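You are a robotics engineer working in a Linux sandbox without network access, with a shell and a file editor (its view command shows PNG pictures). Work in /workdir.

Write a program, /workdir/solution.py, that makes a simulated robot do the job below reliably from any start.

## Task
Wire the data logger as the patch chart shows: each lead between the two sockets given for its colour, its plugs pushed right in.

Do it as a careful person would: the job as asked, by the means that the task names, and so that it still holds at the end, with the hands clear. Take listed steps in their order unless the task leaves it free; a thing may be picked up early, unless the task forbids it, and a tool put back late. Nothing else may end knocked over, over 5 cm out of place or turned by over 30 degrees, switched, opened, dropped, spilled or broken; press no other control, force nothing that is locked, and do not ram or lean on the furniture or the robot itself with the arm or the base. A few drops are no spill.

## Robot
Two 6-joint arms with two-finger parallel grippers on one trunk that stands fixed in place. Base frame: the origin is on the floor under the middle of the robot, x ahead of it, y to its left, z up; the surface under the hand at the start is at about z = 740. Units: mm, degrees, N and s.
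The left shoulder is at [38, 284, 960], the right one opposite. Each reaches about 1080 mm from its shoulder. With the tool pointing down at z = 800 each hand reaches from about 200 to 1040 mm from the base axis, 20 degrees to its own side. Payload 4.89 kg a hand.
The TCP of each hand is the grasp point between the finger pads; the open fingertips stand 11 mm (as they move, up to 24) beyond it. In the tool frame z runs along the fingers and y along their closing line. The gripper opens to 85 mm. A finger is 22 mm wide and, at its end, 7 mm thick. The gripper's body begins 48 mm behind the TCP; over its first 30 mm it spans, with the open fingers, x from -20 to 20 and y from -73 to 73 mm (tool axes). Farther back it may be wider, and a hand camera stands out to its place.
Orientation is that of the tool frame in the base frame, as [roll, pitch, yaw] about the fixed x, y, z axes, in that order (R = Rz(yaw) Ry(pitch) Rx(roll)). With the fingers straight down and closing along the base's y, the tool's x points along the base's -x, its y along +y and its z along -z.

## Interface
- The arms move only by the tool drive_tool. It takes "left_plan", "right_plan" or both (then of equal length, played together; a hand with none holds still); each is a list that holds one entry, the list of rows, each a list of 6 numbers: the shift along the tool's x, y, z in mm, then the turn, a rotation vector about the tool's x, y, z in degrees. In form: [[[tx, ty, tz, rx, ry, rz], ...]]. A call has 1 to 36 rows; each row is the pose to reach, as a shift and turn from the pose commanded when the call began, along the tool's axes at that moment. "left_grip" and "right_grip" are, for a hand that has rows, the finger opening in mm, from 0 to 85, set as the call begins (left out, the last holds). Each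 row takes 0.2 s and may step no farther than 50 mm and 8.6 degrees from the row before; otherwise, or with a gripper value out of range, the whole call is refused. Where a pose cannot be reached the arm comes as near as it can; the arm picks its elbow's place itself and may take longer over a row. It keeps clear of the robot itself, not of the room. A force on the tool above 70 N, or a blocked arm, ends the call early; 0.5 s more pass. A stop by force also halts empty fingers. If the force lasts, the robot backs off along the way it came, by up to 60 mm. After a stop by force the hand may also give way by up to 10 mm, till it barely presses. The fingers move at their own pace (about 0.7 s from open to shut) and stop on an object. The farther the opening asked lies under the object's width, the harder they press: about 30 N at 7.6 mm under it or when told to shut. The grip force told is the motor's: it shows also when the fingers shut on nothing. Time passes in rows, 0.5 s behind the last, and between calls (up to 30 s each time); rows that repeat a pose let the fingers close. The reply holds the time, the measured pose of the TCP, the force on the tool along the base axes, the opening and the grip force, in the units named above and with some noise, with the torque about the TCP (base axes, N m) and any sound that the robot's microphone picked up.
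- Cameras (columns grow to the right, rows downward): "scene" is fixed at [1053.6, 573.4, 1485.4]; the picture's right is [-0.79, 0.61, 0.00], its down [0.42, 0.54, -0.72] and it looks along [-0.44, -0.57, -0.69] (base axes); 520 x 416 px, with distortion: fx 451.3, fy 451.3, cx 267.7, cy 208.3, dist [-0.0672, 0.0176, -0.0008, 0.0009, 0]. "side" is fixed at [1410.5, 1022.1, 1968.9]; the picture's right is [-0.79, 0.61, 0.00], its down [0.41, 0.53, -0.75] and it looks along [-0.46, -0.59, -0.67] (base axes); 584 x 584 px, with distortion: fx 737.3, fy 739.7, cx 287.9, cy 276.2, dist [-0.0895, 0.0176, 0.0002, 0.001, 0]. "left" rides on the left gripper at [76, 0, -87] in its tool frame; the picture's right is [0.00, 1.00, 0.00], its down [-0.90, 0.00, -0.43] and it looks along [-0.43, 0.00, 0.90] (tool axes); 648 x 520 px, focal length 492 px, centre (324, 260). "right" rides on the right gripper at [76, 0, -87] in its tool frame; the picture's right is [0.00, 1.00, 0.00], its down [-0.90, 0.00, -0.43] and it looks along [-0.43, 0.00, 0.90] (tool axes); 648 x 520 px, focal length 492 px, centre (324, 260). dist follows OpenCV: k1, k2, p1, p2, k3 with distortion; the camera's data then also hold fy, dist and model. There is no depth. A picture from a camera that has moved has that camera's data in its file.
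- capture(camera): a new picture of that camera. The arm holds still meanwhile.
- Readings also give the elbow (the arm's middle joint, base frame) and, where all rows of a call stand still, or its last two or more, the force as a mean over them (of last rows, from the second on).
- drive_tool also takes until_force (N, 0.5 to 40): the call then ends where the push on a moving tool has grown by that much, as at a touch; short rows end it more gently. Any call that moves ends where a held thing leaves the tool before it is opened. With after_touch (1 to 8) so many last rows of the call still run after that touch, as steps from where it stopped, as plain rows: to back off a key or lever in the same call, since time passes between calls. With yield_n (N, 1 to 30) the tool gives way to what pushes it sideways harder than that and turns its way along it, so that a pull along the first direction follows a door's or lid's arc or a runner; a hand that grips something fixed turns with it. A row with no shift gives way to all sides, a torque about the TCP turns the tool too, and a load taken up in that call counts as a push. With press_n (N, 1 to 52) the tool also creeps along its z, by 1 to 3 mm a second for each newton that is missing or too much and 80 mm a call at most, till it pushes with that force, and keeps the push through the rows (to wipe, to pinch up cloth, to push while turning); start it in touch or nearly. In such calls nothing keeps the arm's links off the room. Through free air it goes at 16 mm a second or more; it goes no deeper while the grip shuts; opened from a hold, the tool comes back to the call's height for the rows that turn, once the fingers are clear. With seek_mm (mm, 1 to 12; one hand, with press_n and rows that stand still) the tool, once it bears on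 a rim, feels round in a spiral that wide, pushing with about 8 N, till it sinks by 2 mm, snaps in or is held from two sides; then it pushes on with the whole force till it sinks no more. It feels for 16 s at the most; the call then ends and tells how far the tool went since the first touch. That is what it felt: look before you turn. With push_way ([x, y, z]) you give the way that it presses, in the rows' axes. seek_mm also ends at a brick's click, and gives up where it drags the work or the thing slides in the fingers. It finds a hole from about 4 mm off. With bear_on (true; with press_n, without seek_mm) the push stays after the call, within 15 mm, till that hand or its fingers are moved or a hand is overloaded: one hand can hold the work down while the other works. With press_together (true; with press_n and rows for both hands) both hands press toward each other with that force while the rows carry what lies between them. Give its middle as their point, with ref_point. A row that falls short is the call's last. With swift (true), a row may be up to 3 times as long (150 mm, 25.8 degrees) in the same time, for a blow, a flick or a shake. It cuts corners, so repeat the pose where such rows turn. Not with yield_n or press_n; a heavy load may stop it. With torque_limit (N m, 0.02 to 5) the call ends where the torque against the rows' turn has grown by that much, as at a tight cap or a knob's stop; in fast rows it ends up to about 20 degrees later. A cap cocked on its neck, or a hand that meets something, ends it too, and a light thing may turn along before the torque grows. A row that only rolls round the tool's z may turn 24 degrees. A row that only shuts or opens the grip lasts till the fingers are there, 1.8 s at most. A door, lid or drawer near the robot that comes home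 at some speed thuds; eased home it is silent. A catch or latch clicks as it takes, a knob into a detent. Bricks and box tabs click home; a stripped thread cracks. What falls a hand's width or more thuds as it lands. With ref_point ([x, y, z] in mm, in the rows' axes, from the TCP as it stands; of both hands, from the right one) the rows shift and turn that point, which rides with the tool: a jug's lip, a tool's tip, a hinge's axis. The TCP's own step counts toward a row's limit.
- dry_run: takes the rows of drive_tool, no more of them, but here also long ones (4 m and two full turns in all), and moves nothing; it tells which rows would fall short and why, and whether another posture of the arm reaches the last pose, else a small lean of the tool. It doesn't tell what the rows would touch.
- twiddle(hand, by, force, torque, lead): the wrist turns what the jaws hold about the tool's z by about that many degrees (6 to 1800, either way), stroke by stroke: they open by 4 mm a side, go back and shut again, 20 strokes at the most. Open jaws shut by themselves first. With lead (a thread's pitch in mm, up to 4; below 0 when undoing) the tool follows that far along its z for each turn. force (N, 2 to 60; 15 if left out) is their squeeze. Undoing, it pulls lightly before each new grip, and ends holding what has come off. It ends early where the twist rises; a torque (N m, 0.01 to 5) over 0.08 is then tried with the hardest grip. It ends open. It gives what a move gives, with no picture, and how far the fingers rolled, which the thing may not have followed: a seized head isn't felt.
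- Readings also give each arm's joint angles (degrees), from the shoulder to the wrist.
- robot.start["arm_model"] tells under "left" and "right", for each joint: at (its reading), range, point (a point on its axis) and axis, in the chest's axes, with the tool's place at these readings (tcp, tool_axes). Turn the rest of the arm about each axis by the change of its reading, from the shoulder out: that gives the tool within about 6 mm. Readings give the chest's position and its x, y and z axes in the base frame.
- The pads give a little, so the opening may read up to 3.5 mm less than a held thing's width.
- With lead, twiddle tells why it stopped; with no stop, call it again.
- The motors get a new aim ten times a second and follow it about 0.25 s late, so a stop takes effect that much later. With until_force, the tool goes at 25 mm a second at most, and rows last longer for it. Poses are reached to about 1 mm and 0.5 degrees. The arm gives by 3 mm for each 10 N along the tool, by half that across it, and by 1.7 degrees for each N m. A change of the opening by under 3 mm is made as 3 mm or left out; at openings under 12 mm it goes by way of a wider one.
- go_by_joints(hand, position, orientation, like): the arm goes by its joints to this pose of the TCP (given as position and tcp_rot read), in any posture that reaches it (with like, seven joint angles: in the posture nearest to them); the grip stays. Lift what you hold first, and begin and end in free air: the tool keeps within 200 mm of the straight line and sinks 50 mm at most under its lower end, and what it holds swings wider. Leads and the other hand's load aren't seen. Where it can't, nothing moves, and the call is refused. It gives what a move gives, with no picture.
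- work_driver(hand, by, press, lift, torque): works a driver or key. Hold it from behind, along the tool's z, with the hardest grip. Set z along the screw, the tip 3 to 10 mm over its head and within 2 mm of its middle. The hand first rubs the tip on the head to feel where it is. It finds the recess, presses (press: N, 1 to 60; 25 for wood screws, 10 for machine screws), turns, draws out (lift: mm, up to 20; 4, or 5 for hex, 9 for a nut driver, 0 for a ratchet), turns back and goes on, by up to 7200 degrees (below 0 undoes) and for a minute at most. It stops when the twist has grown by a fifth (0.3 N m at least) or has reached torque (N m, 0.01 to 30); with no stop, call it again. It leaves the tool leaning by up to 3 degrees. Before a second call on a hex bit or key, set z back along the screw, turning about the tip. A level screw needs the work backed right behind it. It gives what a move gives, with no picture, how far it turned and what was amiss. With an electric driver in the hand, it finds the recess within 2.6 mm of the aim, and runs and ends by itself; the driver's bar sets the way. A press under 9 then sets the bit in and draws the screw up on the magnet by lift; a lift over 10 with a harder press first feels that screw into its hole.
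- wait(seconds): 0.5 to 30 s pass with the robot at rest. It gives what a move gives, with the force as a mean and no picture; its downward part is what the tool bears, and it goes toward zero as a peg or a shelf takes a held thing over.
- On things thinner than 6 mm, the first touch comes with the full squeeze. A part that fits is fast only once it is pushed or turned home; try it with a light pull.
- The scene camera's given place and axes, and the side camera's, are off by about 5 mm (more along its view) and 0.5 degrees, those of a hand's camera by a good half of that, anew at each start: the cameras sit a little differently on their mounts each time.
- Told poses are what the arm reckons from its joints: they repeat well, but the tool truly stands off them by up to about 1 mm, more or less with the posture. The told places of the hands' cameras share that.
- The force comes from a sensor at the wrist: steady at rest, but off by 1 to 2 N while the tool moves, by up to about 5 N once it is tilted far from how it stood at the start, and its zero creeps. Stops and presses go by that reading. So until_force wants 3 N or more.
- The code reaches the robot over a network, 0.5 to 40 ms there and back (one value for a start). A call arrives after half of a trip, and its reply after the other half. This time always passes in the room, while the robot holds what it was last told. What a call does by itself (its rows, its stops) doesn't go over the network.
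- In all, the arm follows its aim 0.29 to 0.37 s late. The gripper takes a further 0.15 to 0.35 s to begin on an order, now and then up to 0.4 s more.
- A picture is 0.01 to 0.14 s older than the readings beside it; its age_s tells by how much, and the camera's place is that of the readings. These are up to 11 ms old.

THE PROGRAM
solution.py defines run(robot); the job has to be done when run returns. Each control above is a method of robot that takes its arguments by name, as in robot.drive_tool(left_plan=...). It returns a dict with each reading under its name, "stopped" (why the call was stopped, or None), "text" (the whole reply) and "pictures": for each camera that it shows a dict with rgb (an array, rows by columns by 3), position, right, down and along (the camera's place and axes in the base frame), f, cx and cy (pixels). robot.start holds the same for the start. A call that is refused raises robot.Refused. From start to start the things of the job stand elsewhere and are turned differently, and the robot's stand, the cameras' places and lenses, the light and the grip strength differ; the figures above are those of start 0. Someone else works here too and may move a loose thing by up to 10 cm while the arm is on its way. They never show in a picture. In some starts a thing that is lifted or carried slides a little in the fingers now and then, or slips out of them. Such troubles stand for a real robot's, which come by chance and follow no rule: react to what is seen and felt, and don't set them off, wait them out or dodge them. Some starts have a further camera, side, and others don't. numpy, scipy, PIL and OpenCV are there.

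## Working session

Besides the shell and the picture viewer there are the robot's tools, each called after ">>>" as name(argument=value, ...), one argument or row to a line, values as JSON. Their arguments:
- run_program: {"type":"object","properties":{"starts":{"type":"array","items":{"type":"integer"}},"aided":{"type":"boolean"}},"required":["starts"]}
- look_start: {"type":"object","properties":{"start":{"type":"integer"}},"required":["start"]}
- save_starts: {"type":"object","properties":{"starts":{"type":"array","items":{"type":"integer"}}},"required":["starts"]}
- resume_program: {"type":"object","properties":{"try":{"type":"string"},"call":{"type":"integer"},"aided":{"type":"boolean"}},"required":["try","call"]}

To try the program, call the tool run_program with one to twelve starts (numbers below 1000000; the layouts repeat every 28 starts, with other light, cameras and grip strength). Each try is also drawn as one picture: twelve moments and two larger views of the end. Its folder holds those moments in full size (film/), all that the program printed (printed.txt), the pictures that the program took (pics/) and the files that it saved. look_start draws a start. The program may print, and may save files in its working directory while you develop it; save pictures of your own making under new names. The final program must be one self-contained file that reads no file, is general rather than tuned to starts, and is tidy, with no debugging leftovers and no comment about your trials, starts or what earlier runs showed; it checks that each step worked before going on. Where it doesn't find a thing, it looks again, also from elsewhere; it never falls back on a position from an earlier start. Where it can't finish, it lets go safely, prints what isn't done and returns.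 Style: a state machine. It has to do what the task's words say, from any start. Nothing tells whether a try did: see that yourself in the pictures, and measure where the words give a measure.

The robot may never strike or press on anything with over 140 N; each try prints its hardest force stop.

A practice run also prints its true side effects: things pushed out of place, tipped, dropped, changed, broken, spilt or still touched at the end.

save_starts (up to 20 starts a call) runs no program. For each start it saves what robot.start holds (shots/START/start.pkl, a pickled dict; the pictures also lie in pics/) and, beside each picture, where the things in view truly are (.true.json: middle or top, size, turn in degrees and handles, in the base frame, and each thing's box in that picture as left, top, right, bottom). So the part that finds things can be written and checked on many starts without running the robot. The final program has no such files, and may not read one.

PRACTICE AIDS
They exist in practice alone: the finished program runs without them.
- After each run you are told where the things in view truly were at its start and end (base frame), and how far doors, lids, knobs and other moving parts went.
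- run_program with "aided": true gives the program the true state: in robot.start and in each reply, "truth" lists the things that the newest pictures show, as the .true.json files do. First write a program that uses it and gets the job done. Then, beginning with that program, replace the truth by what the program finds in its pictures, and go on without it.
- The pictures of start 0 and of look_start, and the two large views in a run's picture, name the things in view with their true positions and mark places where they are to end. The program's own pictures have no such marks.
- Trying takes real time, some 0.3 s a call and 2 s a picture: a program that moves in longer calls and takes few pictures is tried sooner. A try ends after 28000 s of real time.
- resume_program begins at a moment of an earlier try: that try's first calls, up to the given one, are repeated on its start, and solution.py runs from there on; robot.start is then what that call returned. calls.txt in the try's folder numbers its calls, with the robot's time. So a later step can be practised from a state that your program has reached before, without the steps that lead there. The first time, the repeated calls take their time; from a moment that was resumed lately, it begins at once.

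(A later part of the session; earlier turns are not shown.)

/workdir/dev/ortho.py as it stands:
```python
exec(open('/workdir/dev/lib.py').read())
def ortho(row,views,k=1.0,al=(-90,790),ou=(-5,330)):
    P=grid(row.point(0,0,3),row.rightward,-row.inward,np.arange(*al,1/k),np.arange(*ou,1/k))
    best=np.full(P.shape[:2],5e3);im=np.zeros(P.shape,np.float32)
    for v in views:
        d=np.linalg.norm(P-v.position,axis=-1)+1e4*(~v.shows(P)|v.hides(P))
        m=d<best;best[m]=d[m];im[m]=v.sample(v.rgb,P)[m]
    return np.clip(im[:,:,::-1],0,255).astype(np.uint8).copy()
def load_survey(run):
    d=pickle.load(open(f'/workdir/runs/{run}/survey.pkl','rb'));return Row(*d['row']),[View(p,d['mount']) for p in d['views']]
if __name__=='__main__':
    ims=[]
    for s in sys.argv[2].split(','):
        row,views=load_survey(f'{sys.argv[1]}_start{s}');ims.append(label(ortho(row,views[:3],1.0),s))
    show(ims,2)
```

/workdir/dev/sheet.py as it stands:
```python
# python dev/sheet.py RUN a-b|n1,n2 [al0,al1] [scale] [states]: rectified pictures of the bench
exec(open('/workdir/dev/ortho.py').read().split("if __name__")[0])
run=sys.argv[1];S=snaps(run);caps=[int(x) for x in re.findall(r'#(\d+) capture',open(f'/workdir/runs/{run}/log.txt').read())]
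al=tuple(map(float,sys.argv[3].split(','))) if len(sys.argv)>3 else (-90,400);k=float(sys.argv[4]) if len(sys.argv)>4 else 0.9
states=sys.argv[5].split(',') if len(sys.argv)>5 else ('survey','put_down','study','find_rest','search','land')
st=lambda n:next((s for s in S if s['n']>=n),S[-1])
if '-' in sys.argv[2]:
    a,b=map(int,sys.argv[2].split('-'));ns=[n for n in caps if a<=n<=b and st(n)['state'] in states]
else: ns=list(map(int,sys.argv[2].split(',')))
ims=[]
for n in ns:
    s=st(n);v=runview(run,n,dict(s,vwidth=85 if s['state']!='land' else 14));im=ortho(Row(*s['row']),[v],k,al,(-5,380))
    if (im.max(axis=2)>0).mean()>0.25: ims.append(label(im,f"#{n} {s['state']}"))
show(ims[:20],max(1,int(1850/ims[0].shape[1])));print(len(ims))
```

View /workdir/view/a.png

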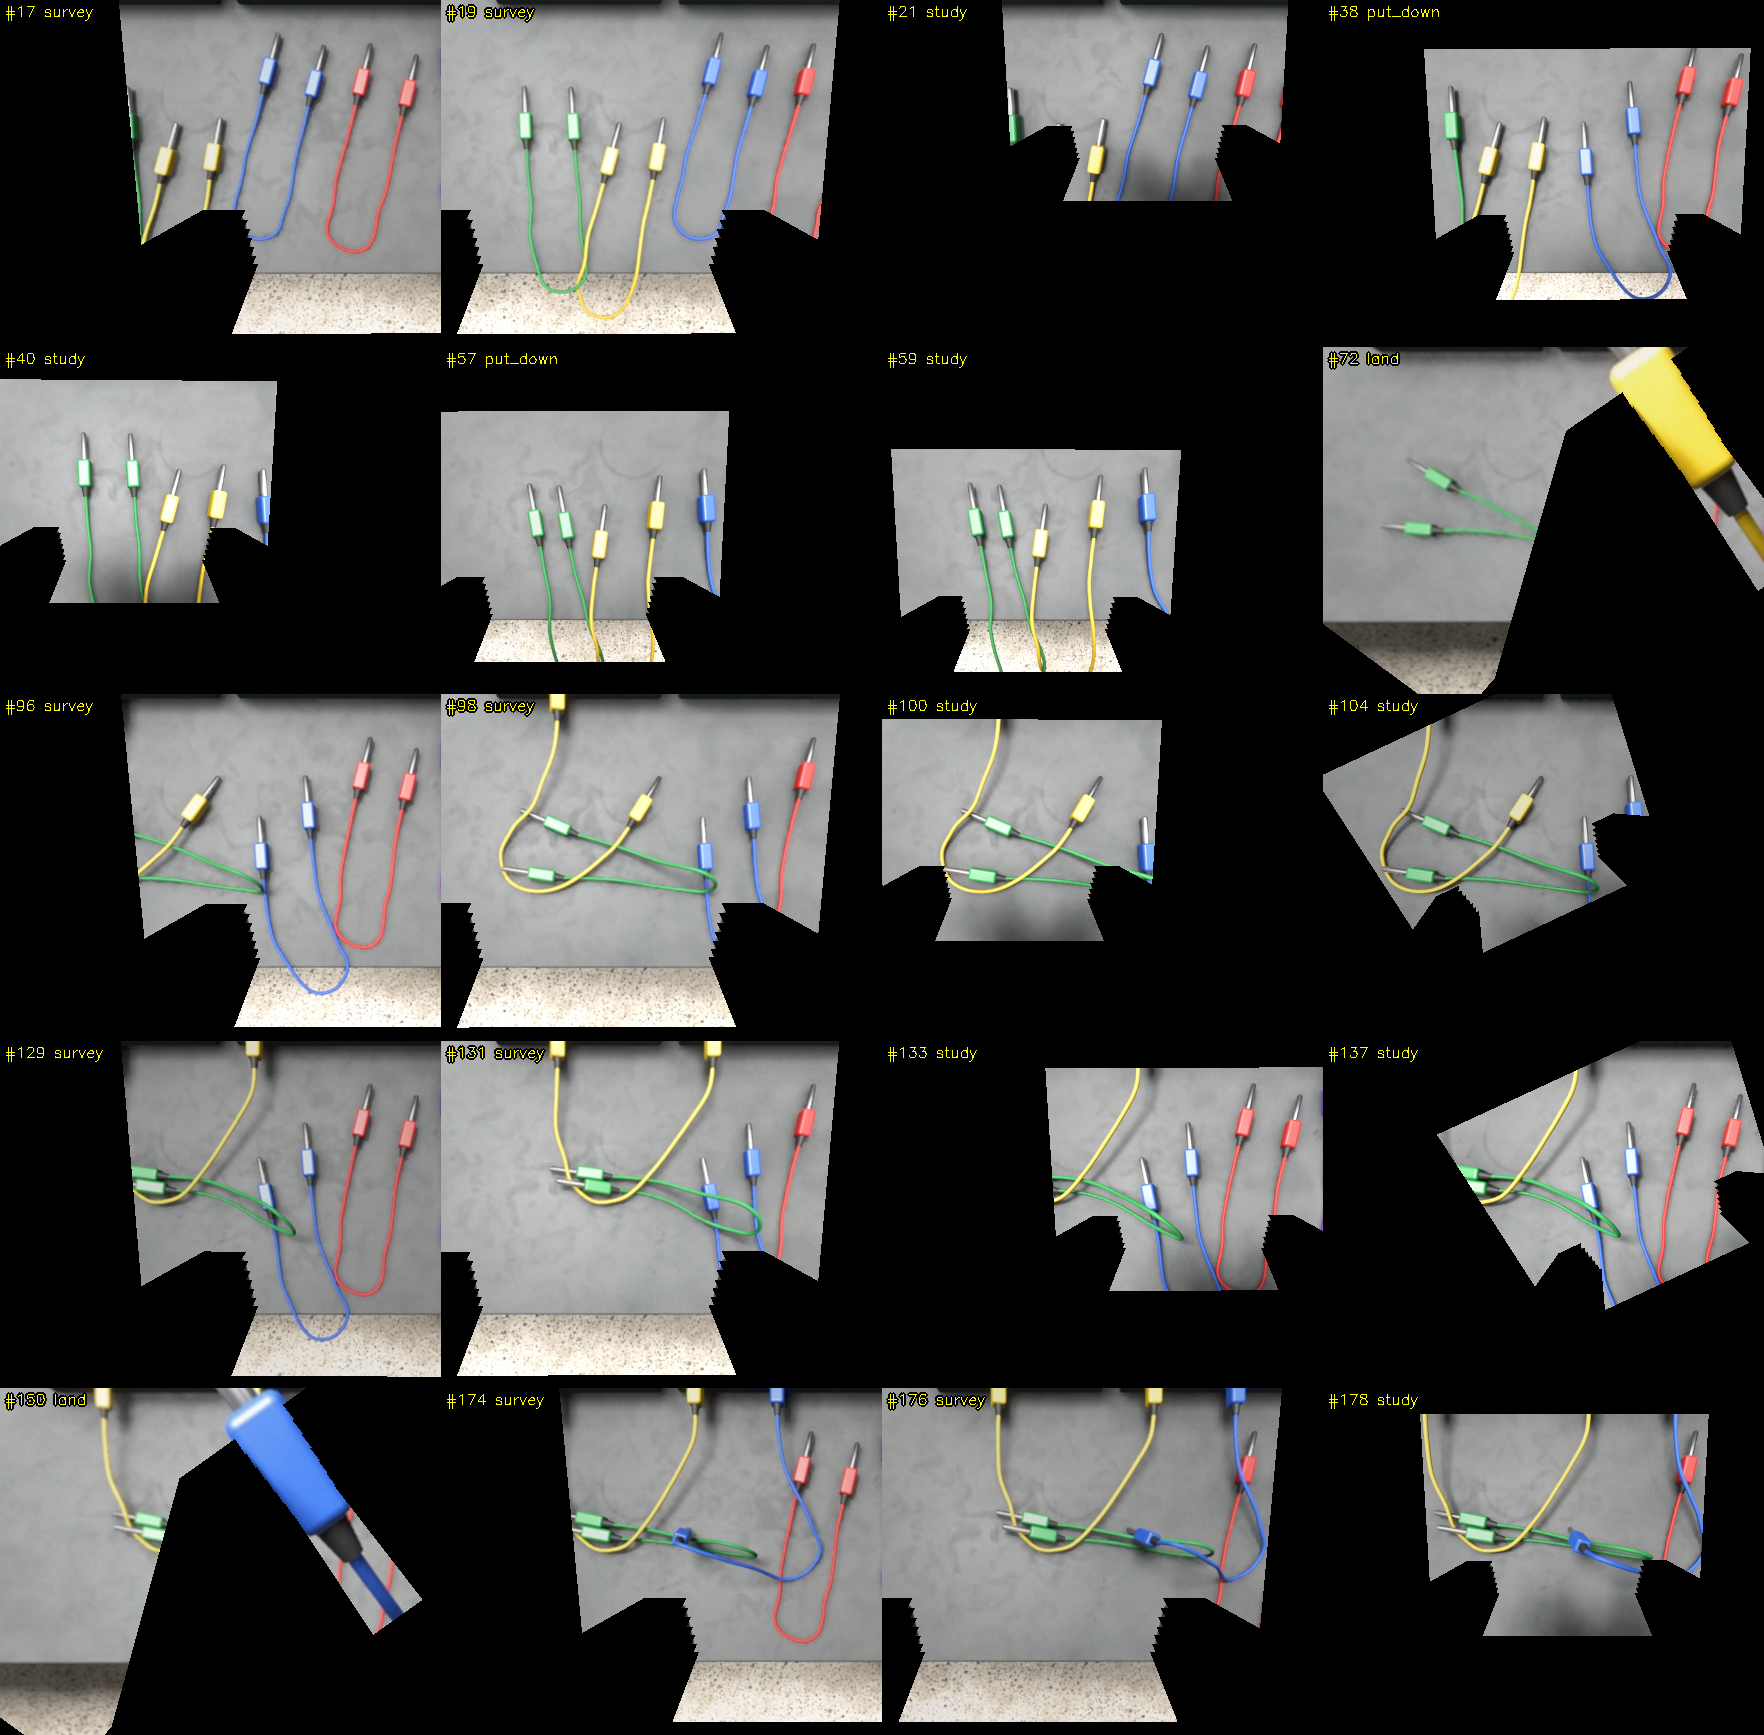

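```bash
cd /workdir; python dev/sheet.py 017_start11 515-600 330,720 0.9 survey,put_down,study; cp view/a.png view/b.png; python dev/sheet.py 017_start11 185-300 -90,300 0.9 survey,put_down,study;  python - <<'E'
import cv2,numpy as np
a,b=cv2.imread('/workdir/view/a.png'),cv2.imread('/workdir/view/b.png');w=min(a.shape[1],b.shape[1])
cv2.imwrite('/workdir/view/a.png',np.vstack([b[:700,:w],a[:700,:w]]))
E
awk '/#518 /,/#537 /' runs/017_start11/log.txt | cut -c1-170 | tail -22
```

```text
11
12
[approach] t=1146.2
   #523 t1151.1 l rows8 {'left_grip': 26.4} [454.2, 28.7, 830.1] f [-0.4, -0.5, 0.9] w 26.4 0.1 stops so far: 1, the hardest at 70 N
   #524 capture
   [469.   -1.5 746.9] 
[grip] t=1151.1
   #525 t1152.5 l rows2  [457.9, 24.7, 805.8] f [-0.9, -0.6, 1.1] w 26.4 0.0 stops so far: 1, the hardest at 70 N
   #526 t1155.0 l rows9 {'until_force': 6} [463.4, 15.1, 768.2] f [-0.2, -0.6, 1.0] w 26.4 0.1 stops so far: 1, the hardest at 70 N
   #527 t1157.1 l rows4 {'left_grip': 0.0} [463.4, 15.2, 768.2] f [-0.56, -0.34, 1.1] w 14.1 32.1 stops so far: 1, the hardest at 70 N
   #528 capture
   held [ 4.8 -0.1 27.6] [48.4 -0.9 30.7]  rowshift [ 0.1  0.  -0. ]
[lift] t=1157.1
   #529 t1158.4 l rows2 {'until_force': 14.0} [463.5, 15.1, 769.3] f [-0.2, -0.7, 0.6] w 14.1 31.6 stops so far: 1, the hardest at 70 N
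   #530 t1160.5 l rows5 {'until_force': 14.0} [463.5, 15.2, 799.2] f [-0.4, -0.2, -0.3] w 14.1 31.6 stops so far: 1, the hardest at 70 N
[shift] t=1160.5
   #531 t1165.2 l rows11 {'until_force': 14.0} [428.1, 101.1, 802.8] f [0.1, -1.3, 1.3] w 14.1 31.8 stops so far: 1, the hardest at 70 N
   #532 t1167.3 l rows5 {'until_force': 14.0} [429.9, 112.9, 774.5] f [0.5, -1.2, 1.2] w 14.1 31.3 stops so far: 1, the hardest at 70 N
[put_down] t=1167.3
   #533 t1168.6 l rows3 {'until_force': 6} [430.3, 113.4, 768.7] f [-0.6, -1.0, 3.3] w 14.1 31.5 stops so far: 1, the hardest at 70 N
   #534 t1170.5 l rows4 {'left_grip': 26.4} [430.3, 113.4, 768.8] f [0.33, -0.59, 1.38] w 26.8 0.0 stops so far: 1, the hardest at 70 N
   #535 t1174.1 l rows10 {'until_force': 10} [430.4, 131.6, 831.2] f [0.3, -0.8, -0.3] w 26.8 0.1 stops so far: 1, the hardest at 70 N
   #536 t1175.8 l rows5 {'left_grip': 85.0} [429.4, 168.8, 892.8] f [0.12, -0.1, 0.58] w 84.7 0.0 stops so far: 1, the hardest at 70 N
   #537 capture
```

View /workdir/view/a.png

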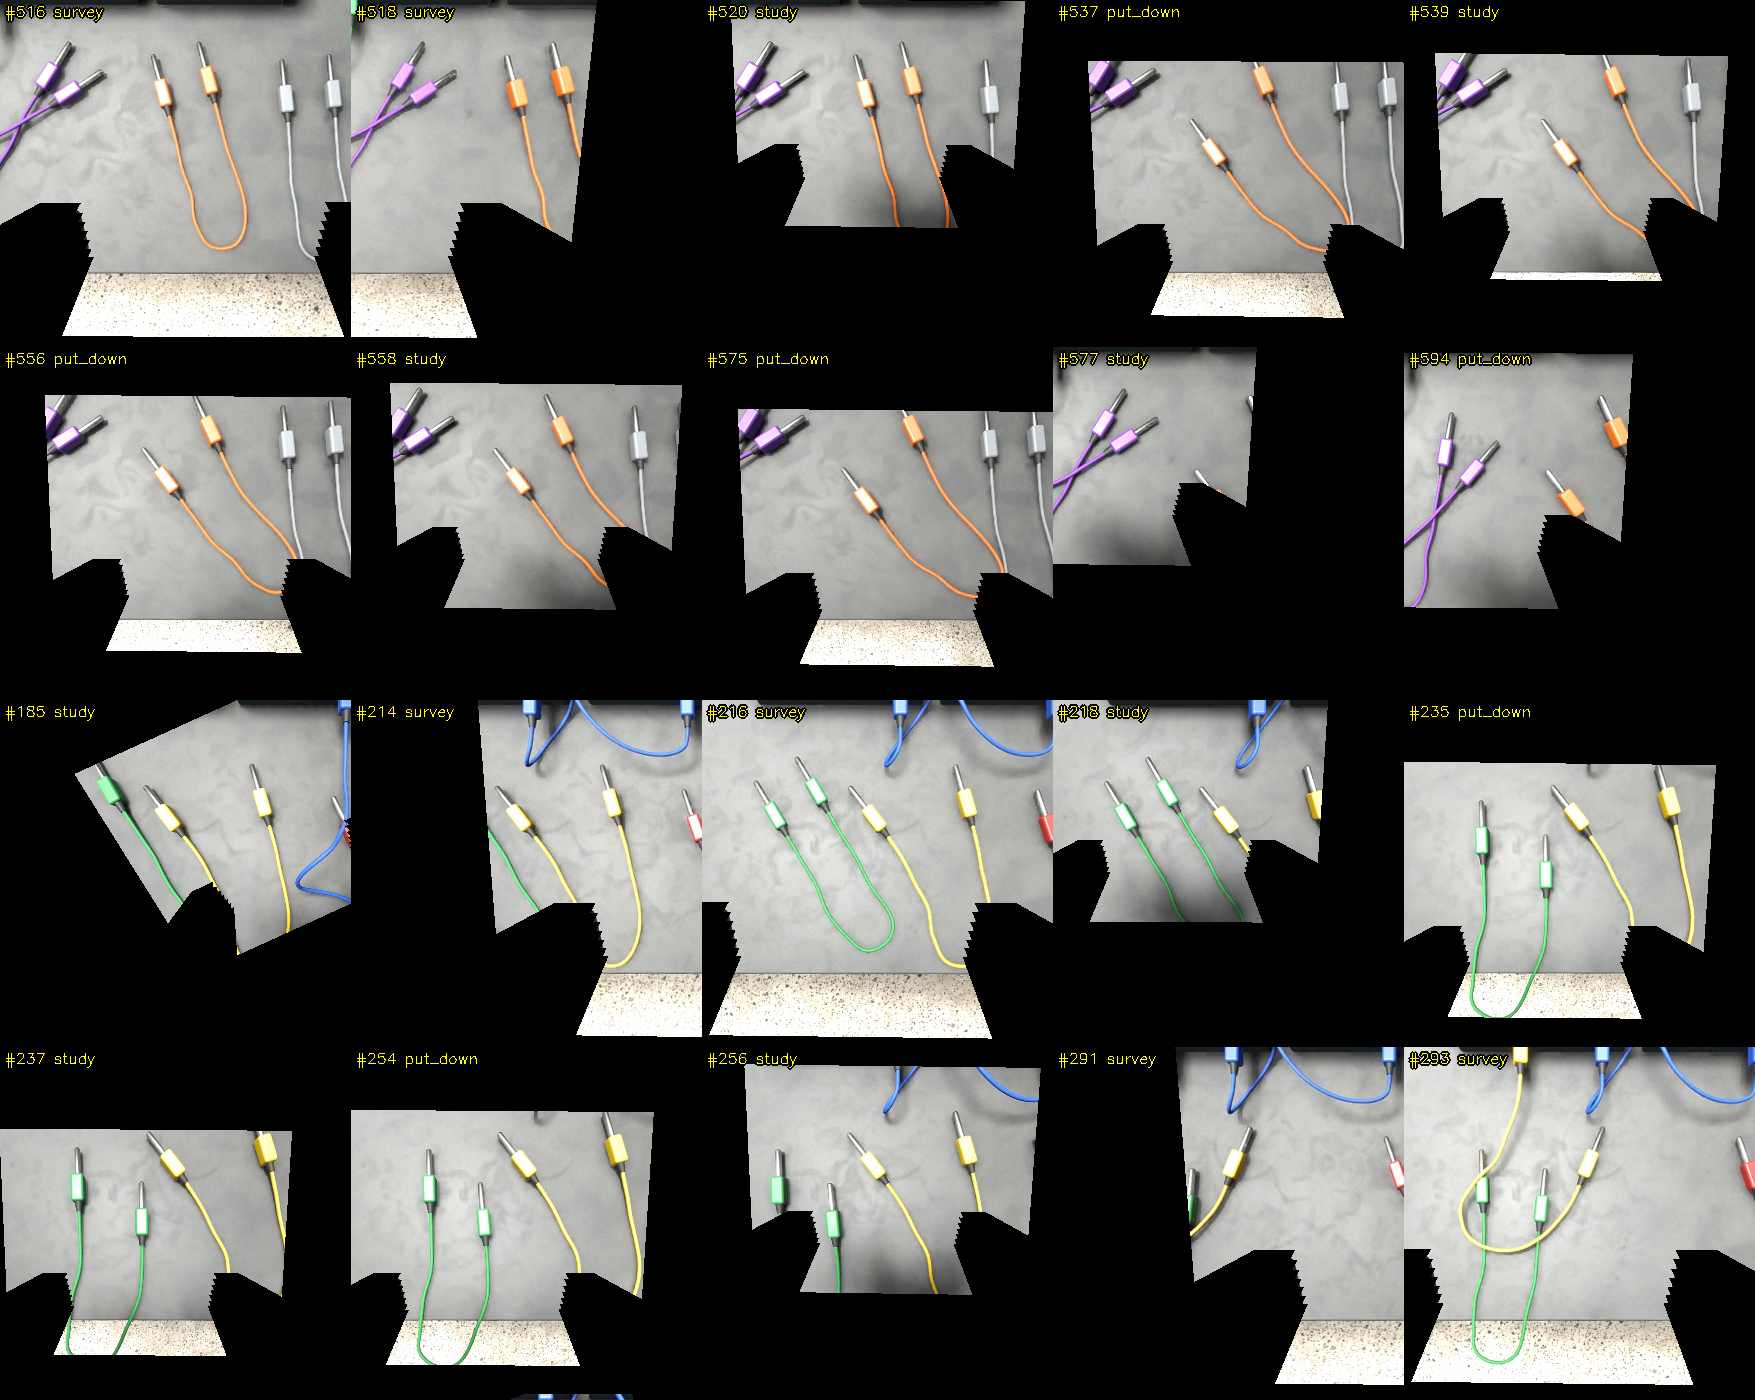

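```bash
cd /workdir; cat > dev/tr.sh <<'E'
# sh dev/tr.sh RUN starts...: the trace without the plain insertions
r=$1; shift
for s in "$@"; do echo == $s; uniq runs/${r}_start$s/trace.txt | sed -E 's/appr grip/ag/; s/lift shif put_/lsp/; s/carr aim ente push chec/IN/; s/stud //; s/l\(-21,30,0,0,1.3\)/std/; s/ag 14.[0-9] //; s/lift draw land [a-z]+/H/; s/rest //' | grep -vE '^#[0-9]+ [0-9]+ [a-z]+\([-0-9,]+\): (std|l\(-21,(22|30|40),-?[0-9]+,0,1.3\)) lift IN -?0\.[0-9]( surv [a-zG]+| insp fini)? ?$' | cut -c1-150; done
E
sh dev/tr.sh 017 1 4 6 14 15 16 18 19; python dev/sheet.py 017_start20 430-770 300,720 0.85 survey,put_down,study
```

```text
== 1
find read surv byrgpoG 
#19 ~ red(296,82,-6): 
#23 ~ yellow(118,87,-2): std>(109,134,0) lsp 
#42 6 blue(242,83,31): std H(184,130,0) IN -0.0 surv byrgpoG 
#107 1 yellow(73,104,4): std H(120,130,0) IN 0.5 surv yrgpoG 
#148 4 yellow(157,139,-50): l(-21,15,-15,0,1.3) lift IN 0.1 surv grpoG 
#175 2 green(11,189,21): std H(264,190,0) IN -0.1 surv grpoG 
#237 5 red(343,114,0): l(16,8,0,0,1.3)>(311,135,-15) ag 6.4 lsp 
#256 5 red(314,134,-4): l(16,8,0,0,1.3)>(328,107,-35) ag 6.4 lsp 
#275 5 red(330,108,-31): l(23,8,0,0,1.3)>(339,203,-35) ag 6.4 lsp 
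#294 5 red(328,170,-45): l(-25,30,0,0,1.3) H(320,130,0) IN -0.0 surv rpoG 
#355 ~ orange(524,124,0): 
#405 12 orange(576,124,0): l(-21,40,-15,0,1.3) H(368,130,0) IN 0.1 surv oG 
== 4
find read surv ybgropG 
#19 ~ blue(212,129,35): std>(229,134,0) lsp 
#38 ~ green(57,94,-6): l(-21,50,30,0,1.3)>(44,187,35) lsp 
#79 1 yellow(102,61,-2): l(-21,40,0,0,1.3)>(146,75,35) lsp 
#98 1 yellow(133,33,14): r(-21,15,-15,0,1.3) lift IN -0.8 surv brgopG 
#137 6 blue(253,53,24): std H(200,190,0) IN -0.1 surv brgopG 
#224 0 red(380,84,-71): r(-21,15,0,0,1.3) lift carr take put_ 
#242 0 red(360,90,-73): sear 
#248 0 red(361,91,-73): r(-21,15,15,0,1.3) lift carr take put_ 
#266 0 red(360,87,-69): sear 
#272 0 red(360,87,-69): l(-12,30,0,0,1.3)>(332,118,0) lsp 
#291 0 red(347,105,-59): r(-21,15,0,0,1.3) lift IN 9.1 rese push chec -0.8 surv gopG 
#339 2 green(56,171,11): l(-21,30,15,0,1.3) H(312,130,0) IN 0.5 surv gopG 
#404 ~ purple(398,114,6): std>(369,135,15) lsp 
#423 ~ purple(450,108,6): 
#475 10 purple(370,134,15): std H(552,170,0) IN -0.1 surv pG 
#509 11 purple(570,197,-52): l(-21,30,-15,0,1.3) ag 18.8 let_ 
== 6
find read surv ybprgoG 
#19 ~ blue(210,52,2): std>(219,134,0) lsp 
#38 ~ blue(201,122,26): std>(221,134,0) lsp 
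#108 6 blue(260,55,15): std H(200,190,0) IN -0.3 surv brgpoG 
#178 ~ green(12,121,-23): l(-21,40,30,0,1.3)>(16,135,15) lsp 
#197 5 red(309,71,13): std H(320,130,0) IN -0.4 surv rgpoG 
#311 ~ orange(562,79,-32): sear sear 
#317 ~ orange(562,79,-32): l(-12,30,15,0,1.3)>(562,135,-15) lsp 
#336 ~ orange(515,56,-30): 
#340 10 purple(455,75,-10): std H(336,130,0) IN -0.1 surv poG 
#402 12 orange(576,128,-69): l(-21,30,-15,0,1.3) H(328,110,0) IN -0.4 surv oG 
#462 13 grey(652,100,18): l(-21,15,0,0,1.3) lift IN -0.2 
== 14
find read surv yrbgpoG 
#19 ~ green(34,57,-5): l(-21,30,15,0,1.3)>(32,151,15) lsp 
#38 ~ green(55,138,-37): l(-21,30,30,0,1.3)>(30,151,15) lsp 
#57 ~ green(55,141,-36): l(-12,22,30,0,1.3)>(29,151,15) lsp 
#76 ~ green(49,139,-38): l(-21,15,0,14,1.3)>(31,151,15) lsp 
#146 ~ blue(211,118,-22): 
#150 5 red(265,51,-19): std H(328,190,0) IN 0.0 surv rbgpoG 
#190 0 red(346,196,-60): l(-25,30,0,0,1.3) lift IN 0.0 surv bgpoG 
#217 6 blue(259,137,-22): std H(192,190,0) IN -0.1 surv bgpoG 
#333 ~ orange(530,81,-1): std>(546,182,0) lsp 
#352 ~ orange(524,166,28): l(-12,30,0,0,1.3)>(554,167,15) lsp 
#415 12 orange(582,117,20): l(-21,22,0,0,1.3) H(376,110,0) IN 0.0 surv oG 
== 15
find read surv ybrgpoG 
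#19 ~ blue(202,79,1): std>(210,150,0) lsp 
#38 ~ blue(189,130,23): std>(217,150,0) lsp 
#57 1 yellow(91,123,-26): l(-21,30,15,0,1.3) H(112,110,0) IN 0.1 surv ybrgpoG sear 
#128 6 blue(252,80,11): std H(200,190,0) IN 0.3 surv brgpoG 
#199 ~ green(21,115,33): std>(36,155,35) lsp 
#321 ~ orange(511,128,1): 
#372 12 orange(563,125,2): l(-21,30,-15,0,1.3) H(368,110,0) IN -0.1 surv oG 
== 16
find read surv ybrgpoG 
#19 ~ blue(211,56,3): std>(222,134,0) lsp 
#38 ~ blue(201,101,7): std>(221,134,0) lsp 
#57 ~ blue(190,92,18): std>(223,134,0) lsp 
#124 6 blue(263,57,4): std H(200,190,0) IN -0.4 surv brgpoG 
#193 ~ green(-4,52,5): l(-21,40,15,0,1.3)>(15,139,35) lsp 
#212 ~ green(35,119,-19): l(-21,30,30,0,1.3)>(17,135,15) lsp 
#231 ~ green(41,116,-31): l(-12,40,30,0,1.3)>(17,139,35) lsp 
#250 ~ green(32,121,-17): l(-21,50,15,0,1.3)>(16,135,15) lsp 
#318 2 green(-51,61,-7): l(-21,50,45,0,1.3)>(-50,183,65) lsp 
#337 2 green(-49,181,59): std H(320,110,0) IN -0.5 surv gpoG 
#400 ~ orange(522,77,-3): l(-21,30,-15,0,1.3)>(545,182,0) lsp 
#419 10 purple(472,84,29): std H(344,130,0) IN 0.1 surv poG sear sear 
#473 ~ orange(549,187,-82): std>(568,87,-15) lsp 
#538 8 orange(574,93,-33): l(-130,8,0,0,0.2)>(584,134,0) ag 2.4 lsp 
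#558 8 orange(528,116,26): l(-21,30,0,0,5.0) lift IN 0.0 surv G 
#610 9 grey(714,44,-22): std lift IN -0.1 insp rese push chec 0.1 insp fini
== 18
find read surv ybrgpoG 
#19 4 yellow(156,154,-14): std ag 13.9 lift IN 0.0 
#42 1 yellow(105,142,-12): std ag 13.9 lift IN -0.2 surv brgpoG 
#71 6 blue(267,102,2): std ag 13.9 lift IN -0.2 
#93 3 blue(215,104,2): l(-25,15,15,0,1.3) ag 13.9 lift IN -0.2 surv rgpoG 
#122 ~ green(26,113,-21): l(-21,40,30,0,1.3)>(31,151,15) ag 13.9 lsp 
#141 ~ green(50,133,-20): l(-21,40,15,0,1.3)>(32,151,15) ag 13.9 lsp 
#160 5 red(305,79,1): std ag 13.9 lift IN -0.3 
#183 0 red(357,78,1): std ag 13.9 lift IN -0.1 surv gpoG 
#213 2 green(-25,94,-5): l(-21,40,30,0,1.3) ag 13.9 H(312,130,0) IN -0.6 surv gpoG 
#250 7 green(302,140,-62): std ag 13.9 lift IN -0.3 surv poG 
#275 ~ orange(520,59,-9): 
#279 11 purple(453,61,0): std ag 13.9 lift IN -0.2 
#302 10 purple(401,60,0): std ag 13.9 lift IN 0.0 surv oG 
#327 12 orange(570,68,-8): l(-21,30,-15,0,1.3) ag 13.9 H(360,110,0) IN 0.1 surv oG 
#370 8 orange(373,118,48): std ag 13.9 lift IN -0.4 surv G 
#395 9 grey(638,93,-6): std ag 13.9 lift IN -0.4 
#418 9 grey(687,95,-2): std ag 13.9 lift IN -0.4 insp fini
== 19
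find read surv pbyrgoG 
#19 ~ orange(525,63,-10): 
#72 ~ yellow(122,85,23): std>(142,183,15) lsp 
#91 ~ red(287,63,-2): std>(295,150,0) lsp 
#110 ~ red(277,136,26): std>(298,150,0) lsp 
#129 6 blue(243,92,6): l(-25,30,0,0,1.3) H(184,110,0) IN 0.0 surv byrgoG 
#167 ~ yellow(166,139,17): std>(95,87,15) lsp 
#238 4 yellow(94,87,15): l(-25,15,0,0,1.3) lift IN -0.5 surv rgoG 
#267 5 red(336,79,22): std H(328,110,0) IN -0.6 surv rgoG sear sear 
#313 ~ green(12,118,-15): l(-21,30,30,0,1.3)>(13,135,15) lsp 
#332 0 red(332,115,-75): std lift IN -1.0 surv goG sear 
#381 7 green(-40,105,-2): std lift IN -0.1 surv oG sear 
#415 12 orange(578,72,-11): l(-25,30,0,0,1.3) H(368,110,0) IN -0.1 surv oG 
#476 13 grey(649,50,20): l(-21,15,0,0,1.3) lift IN 0.4 
30
```

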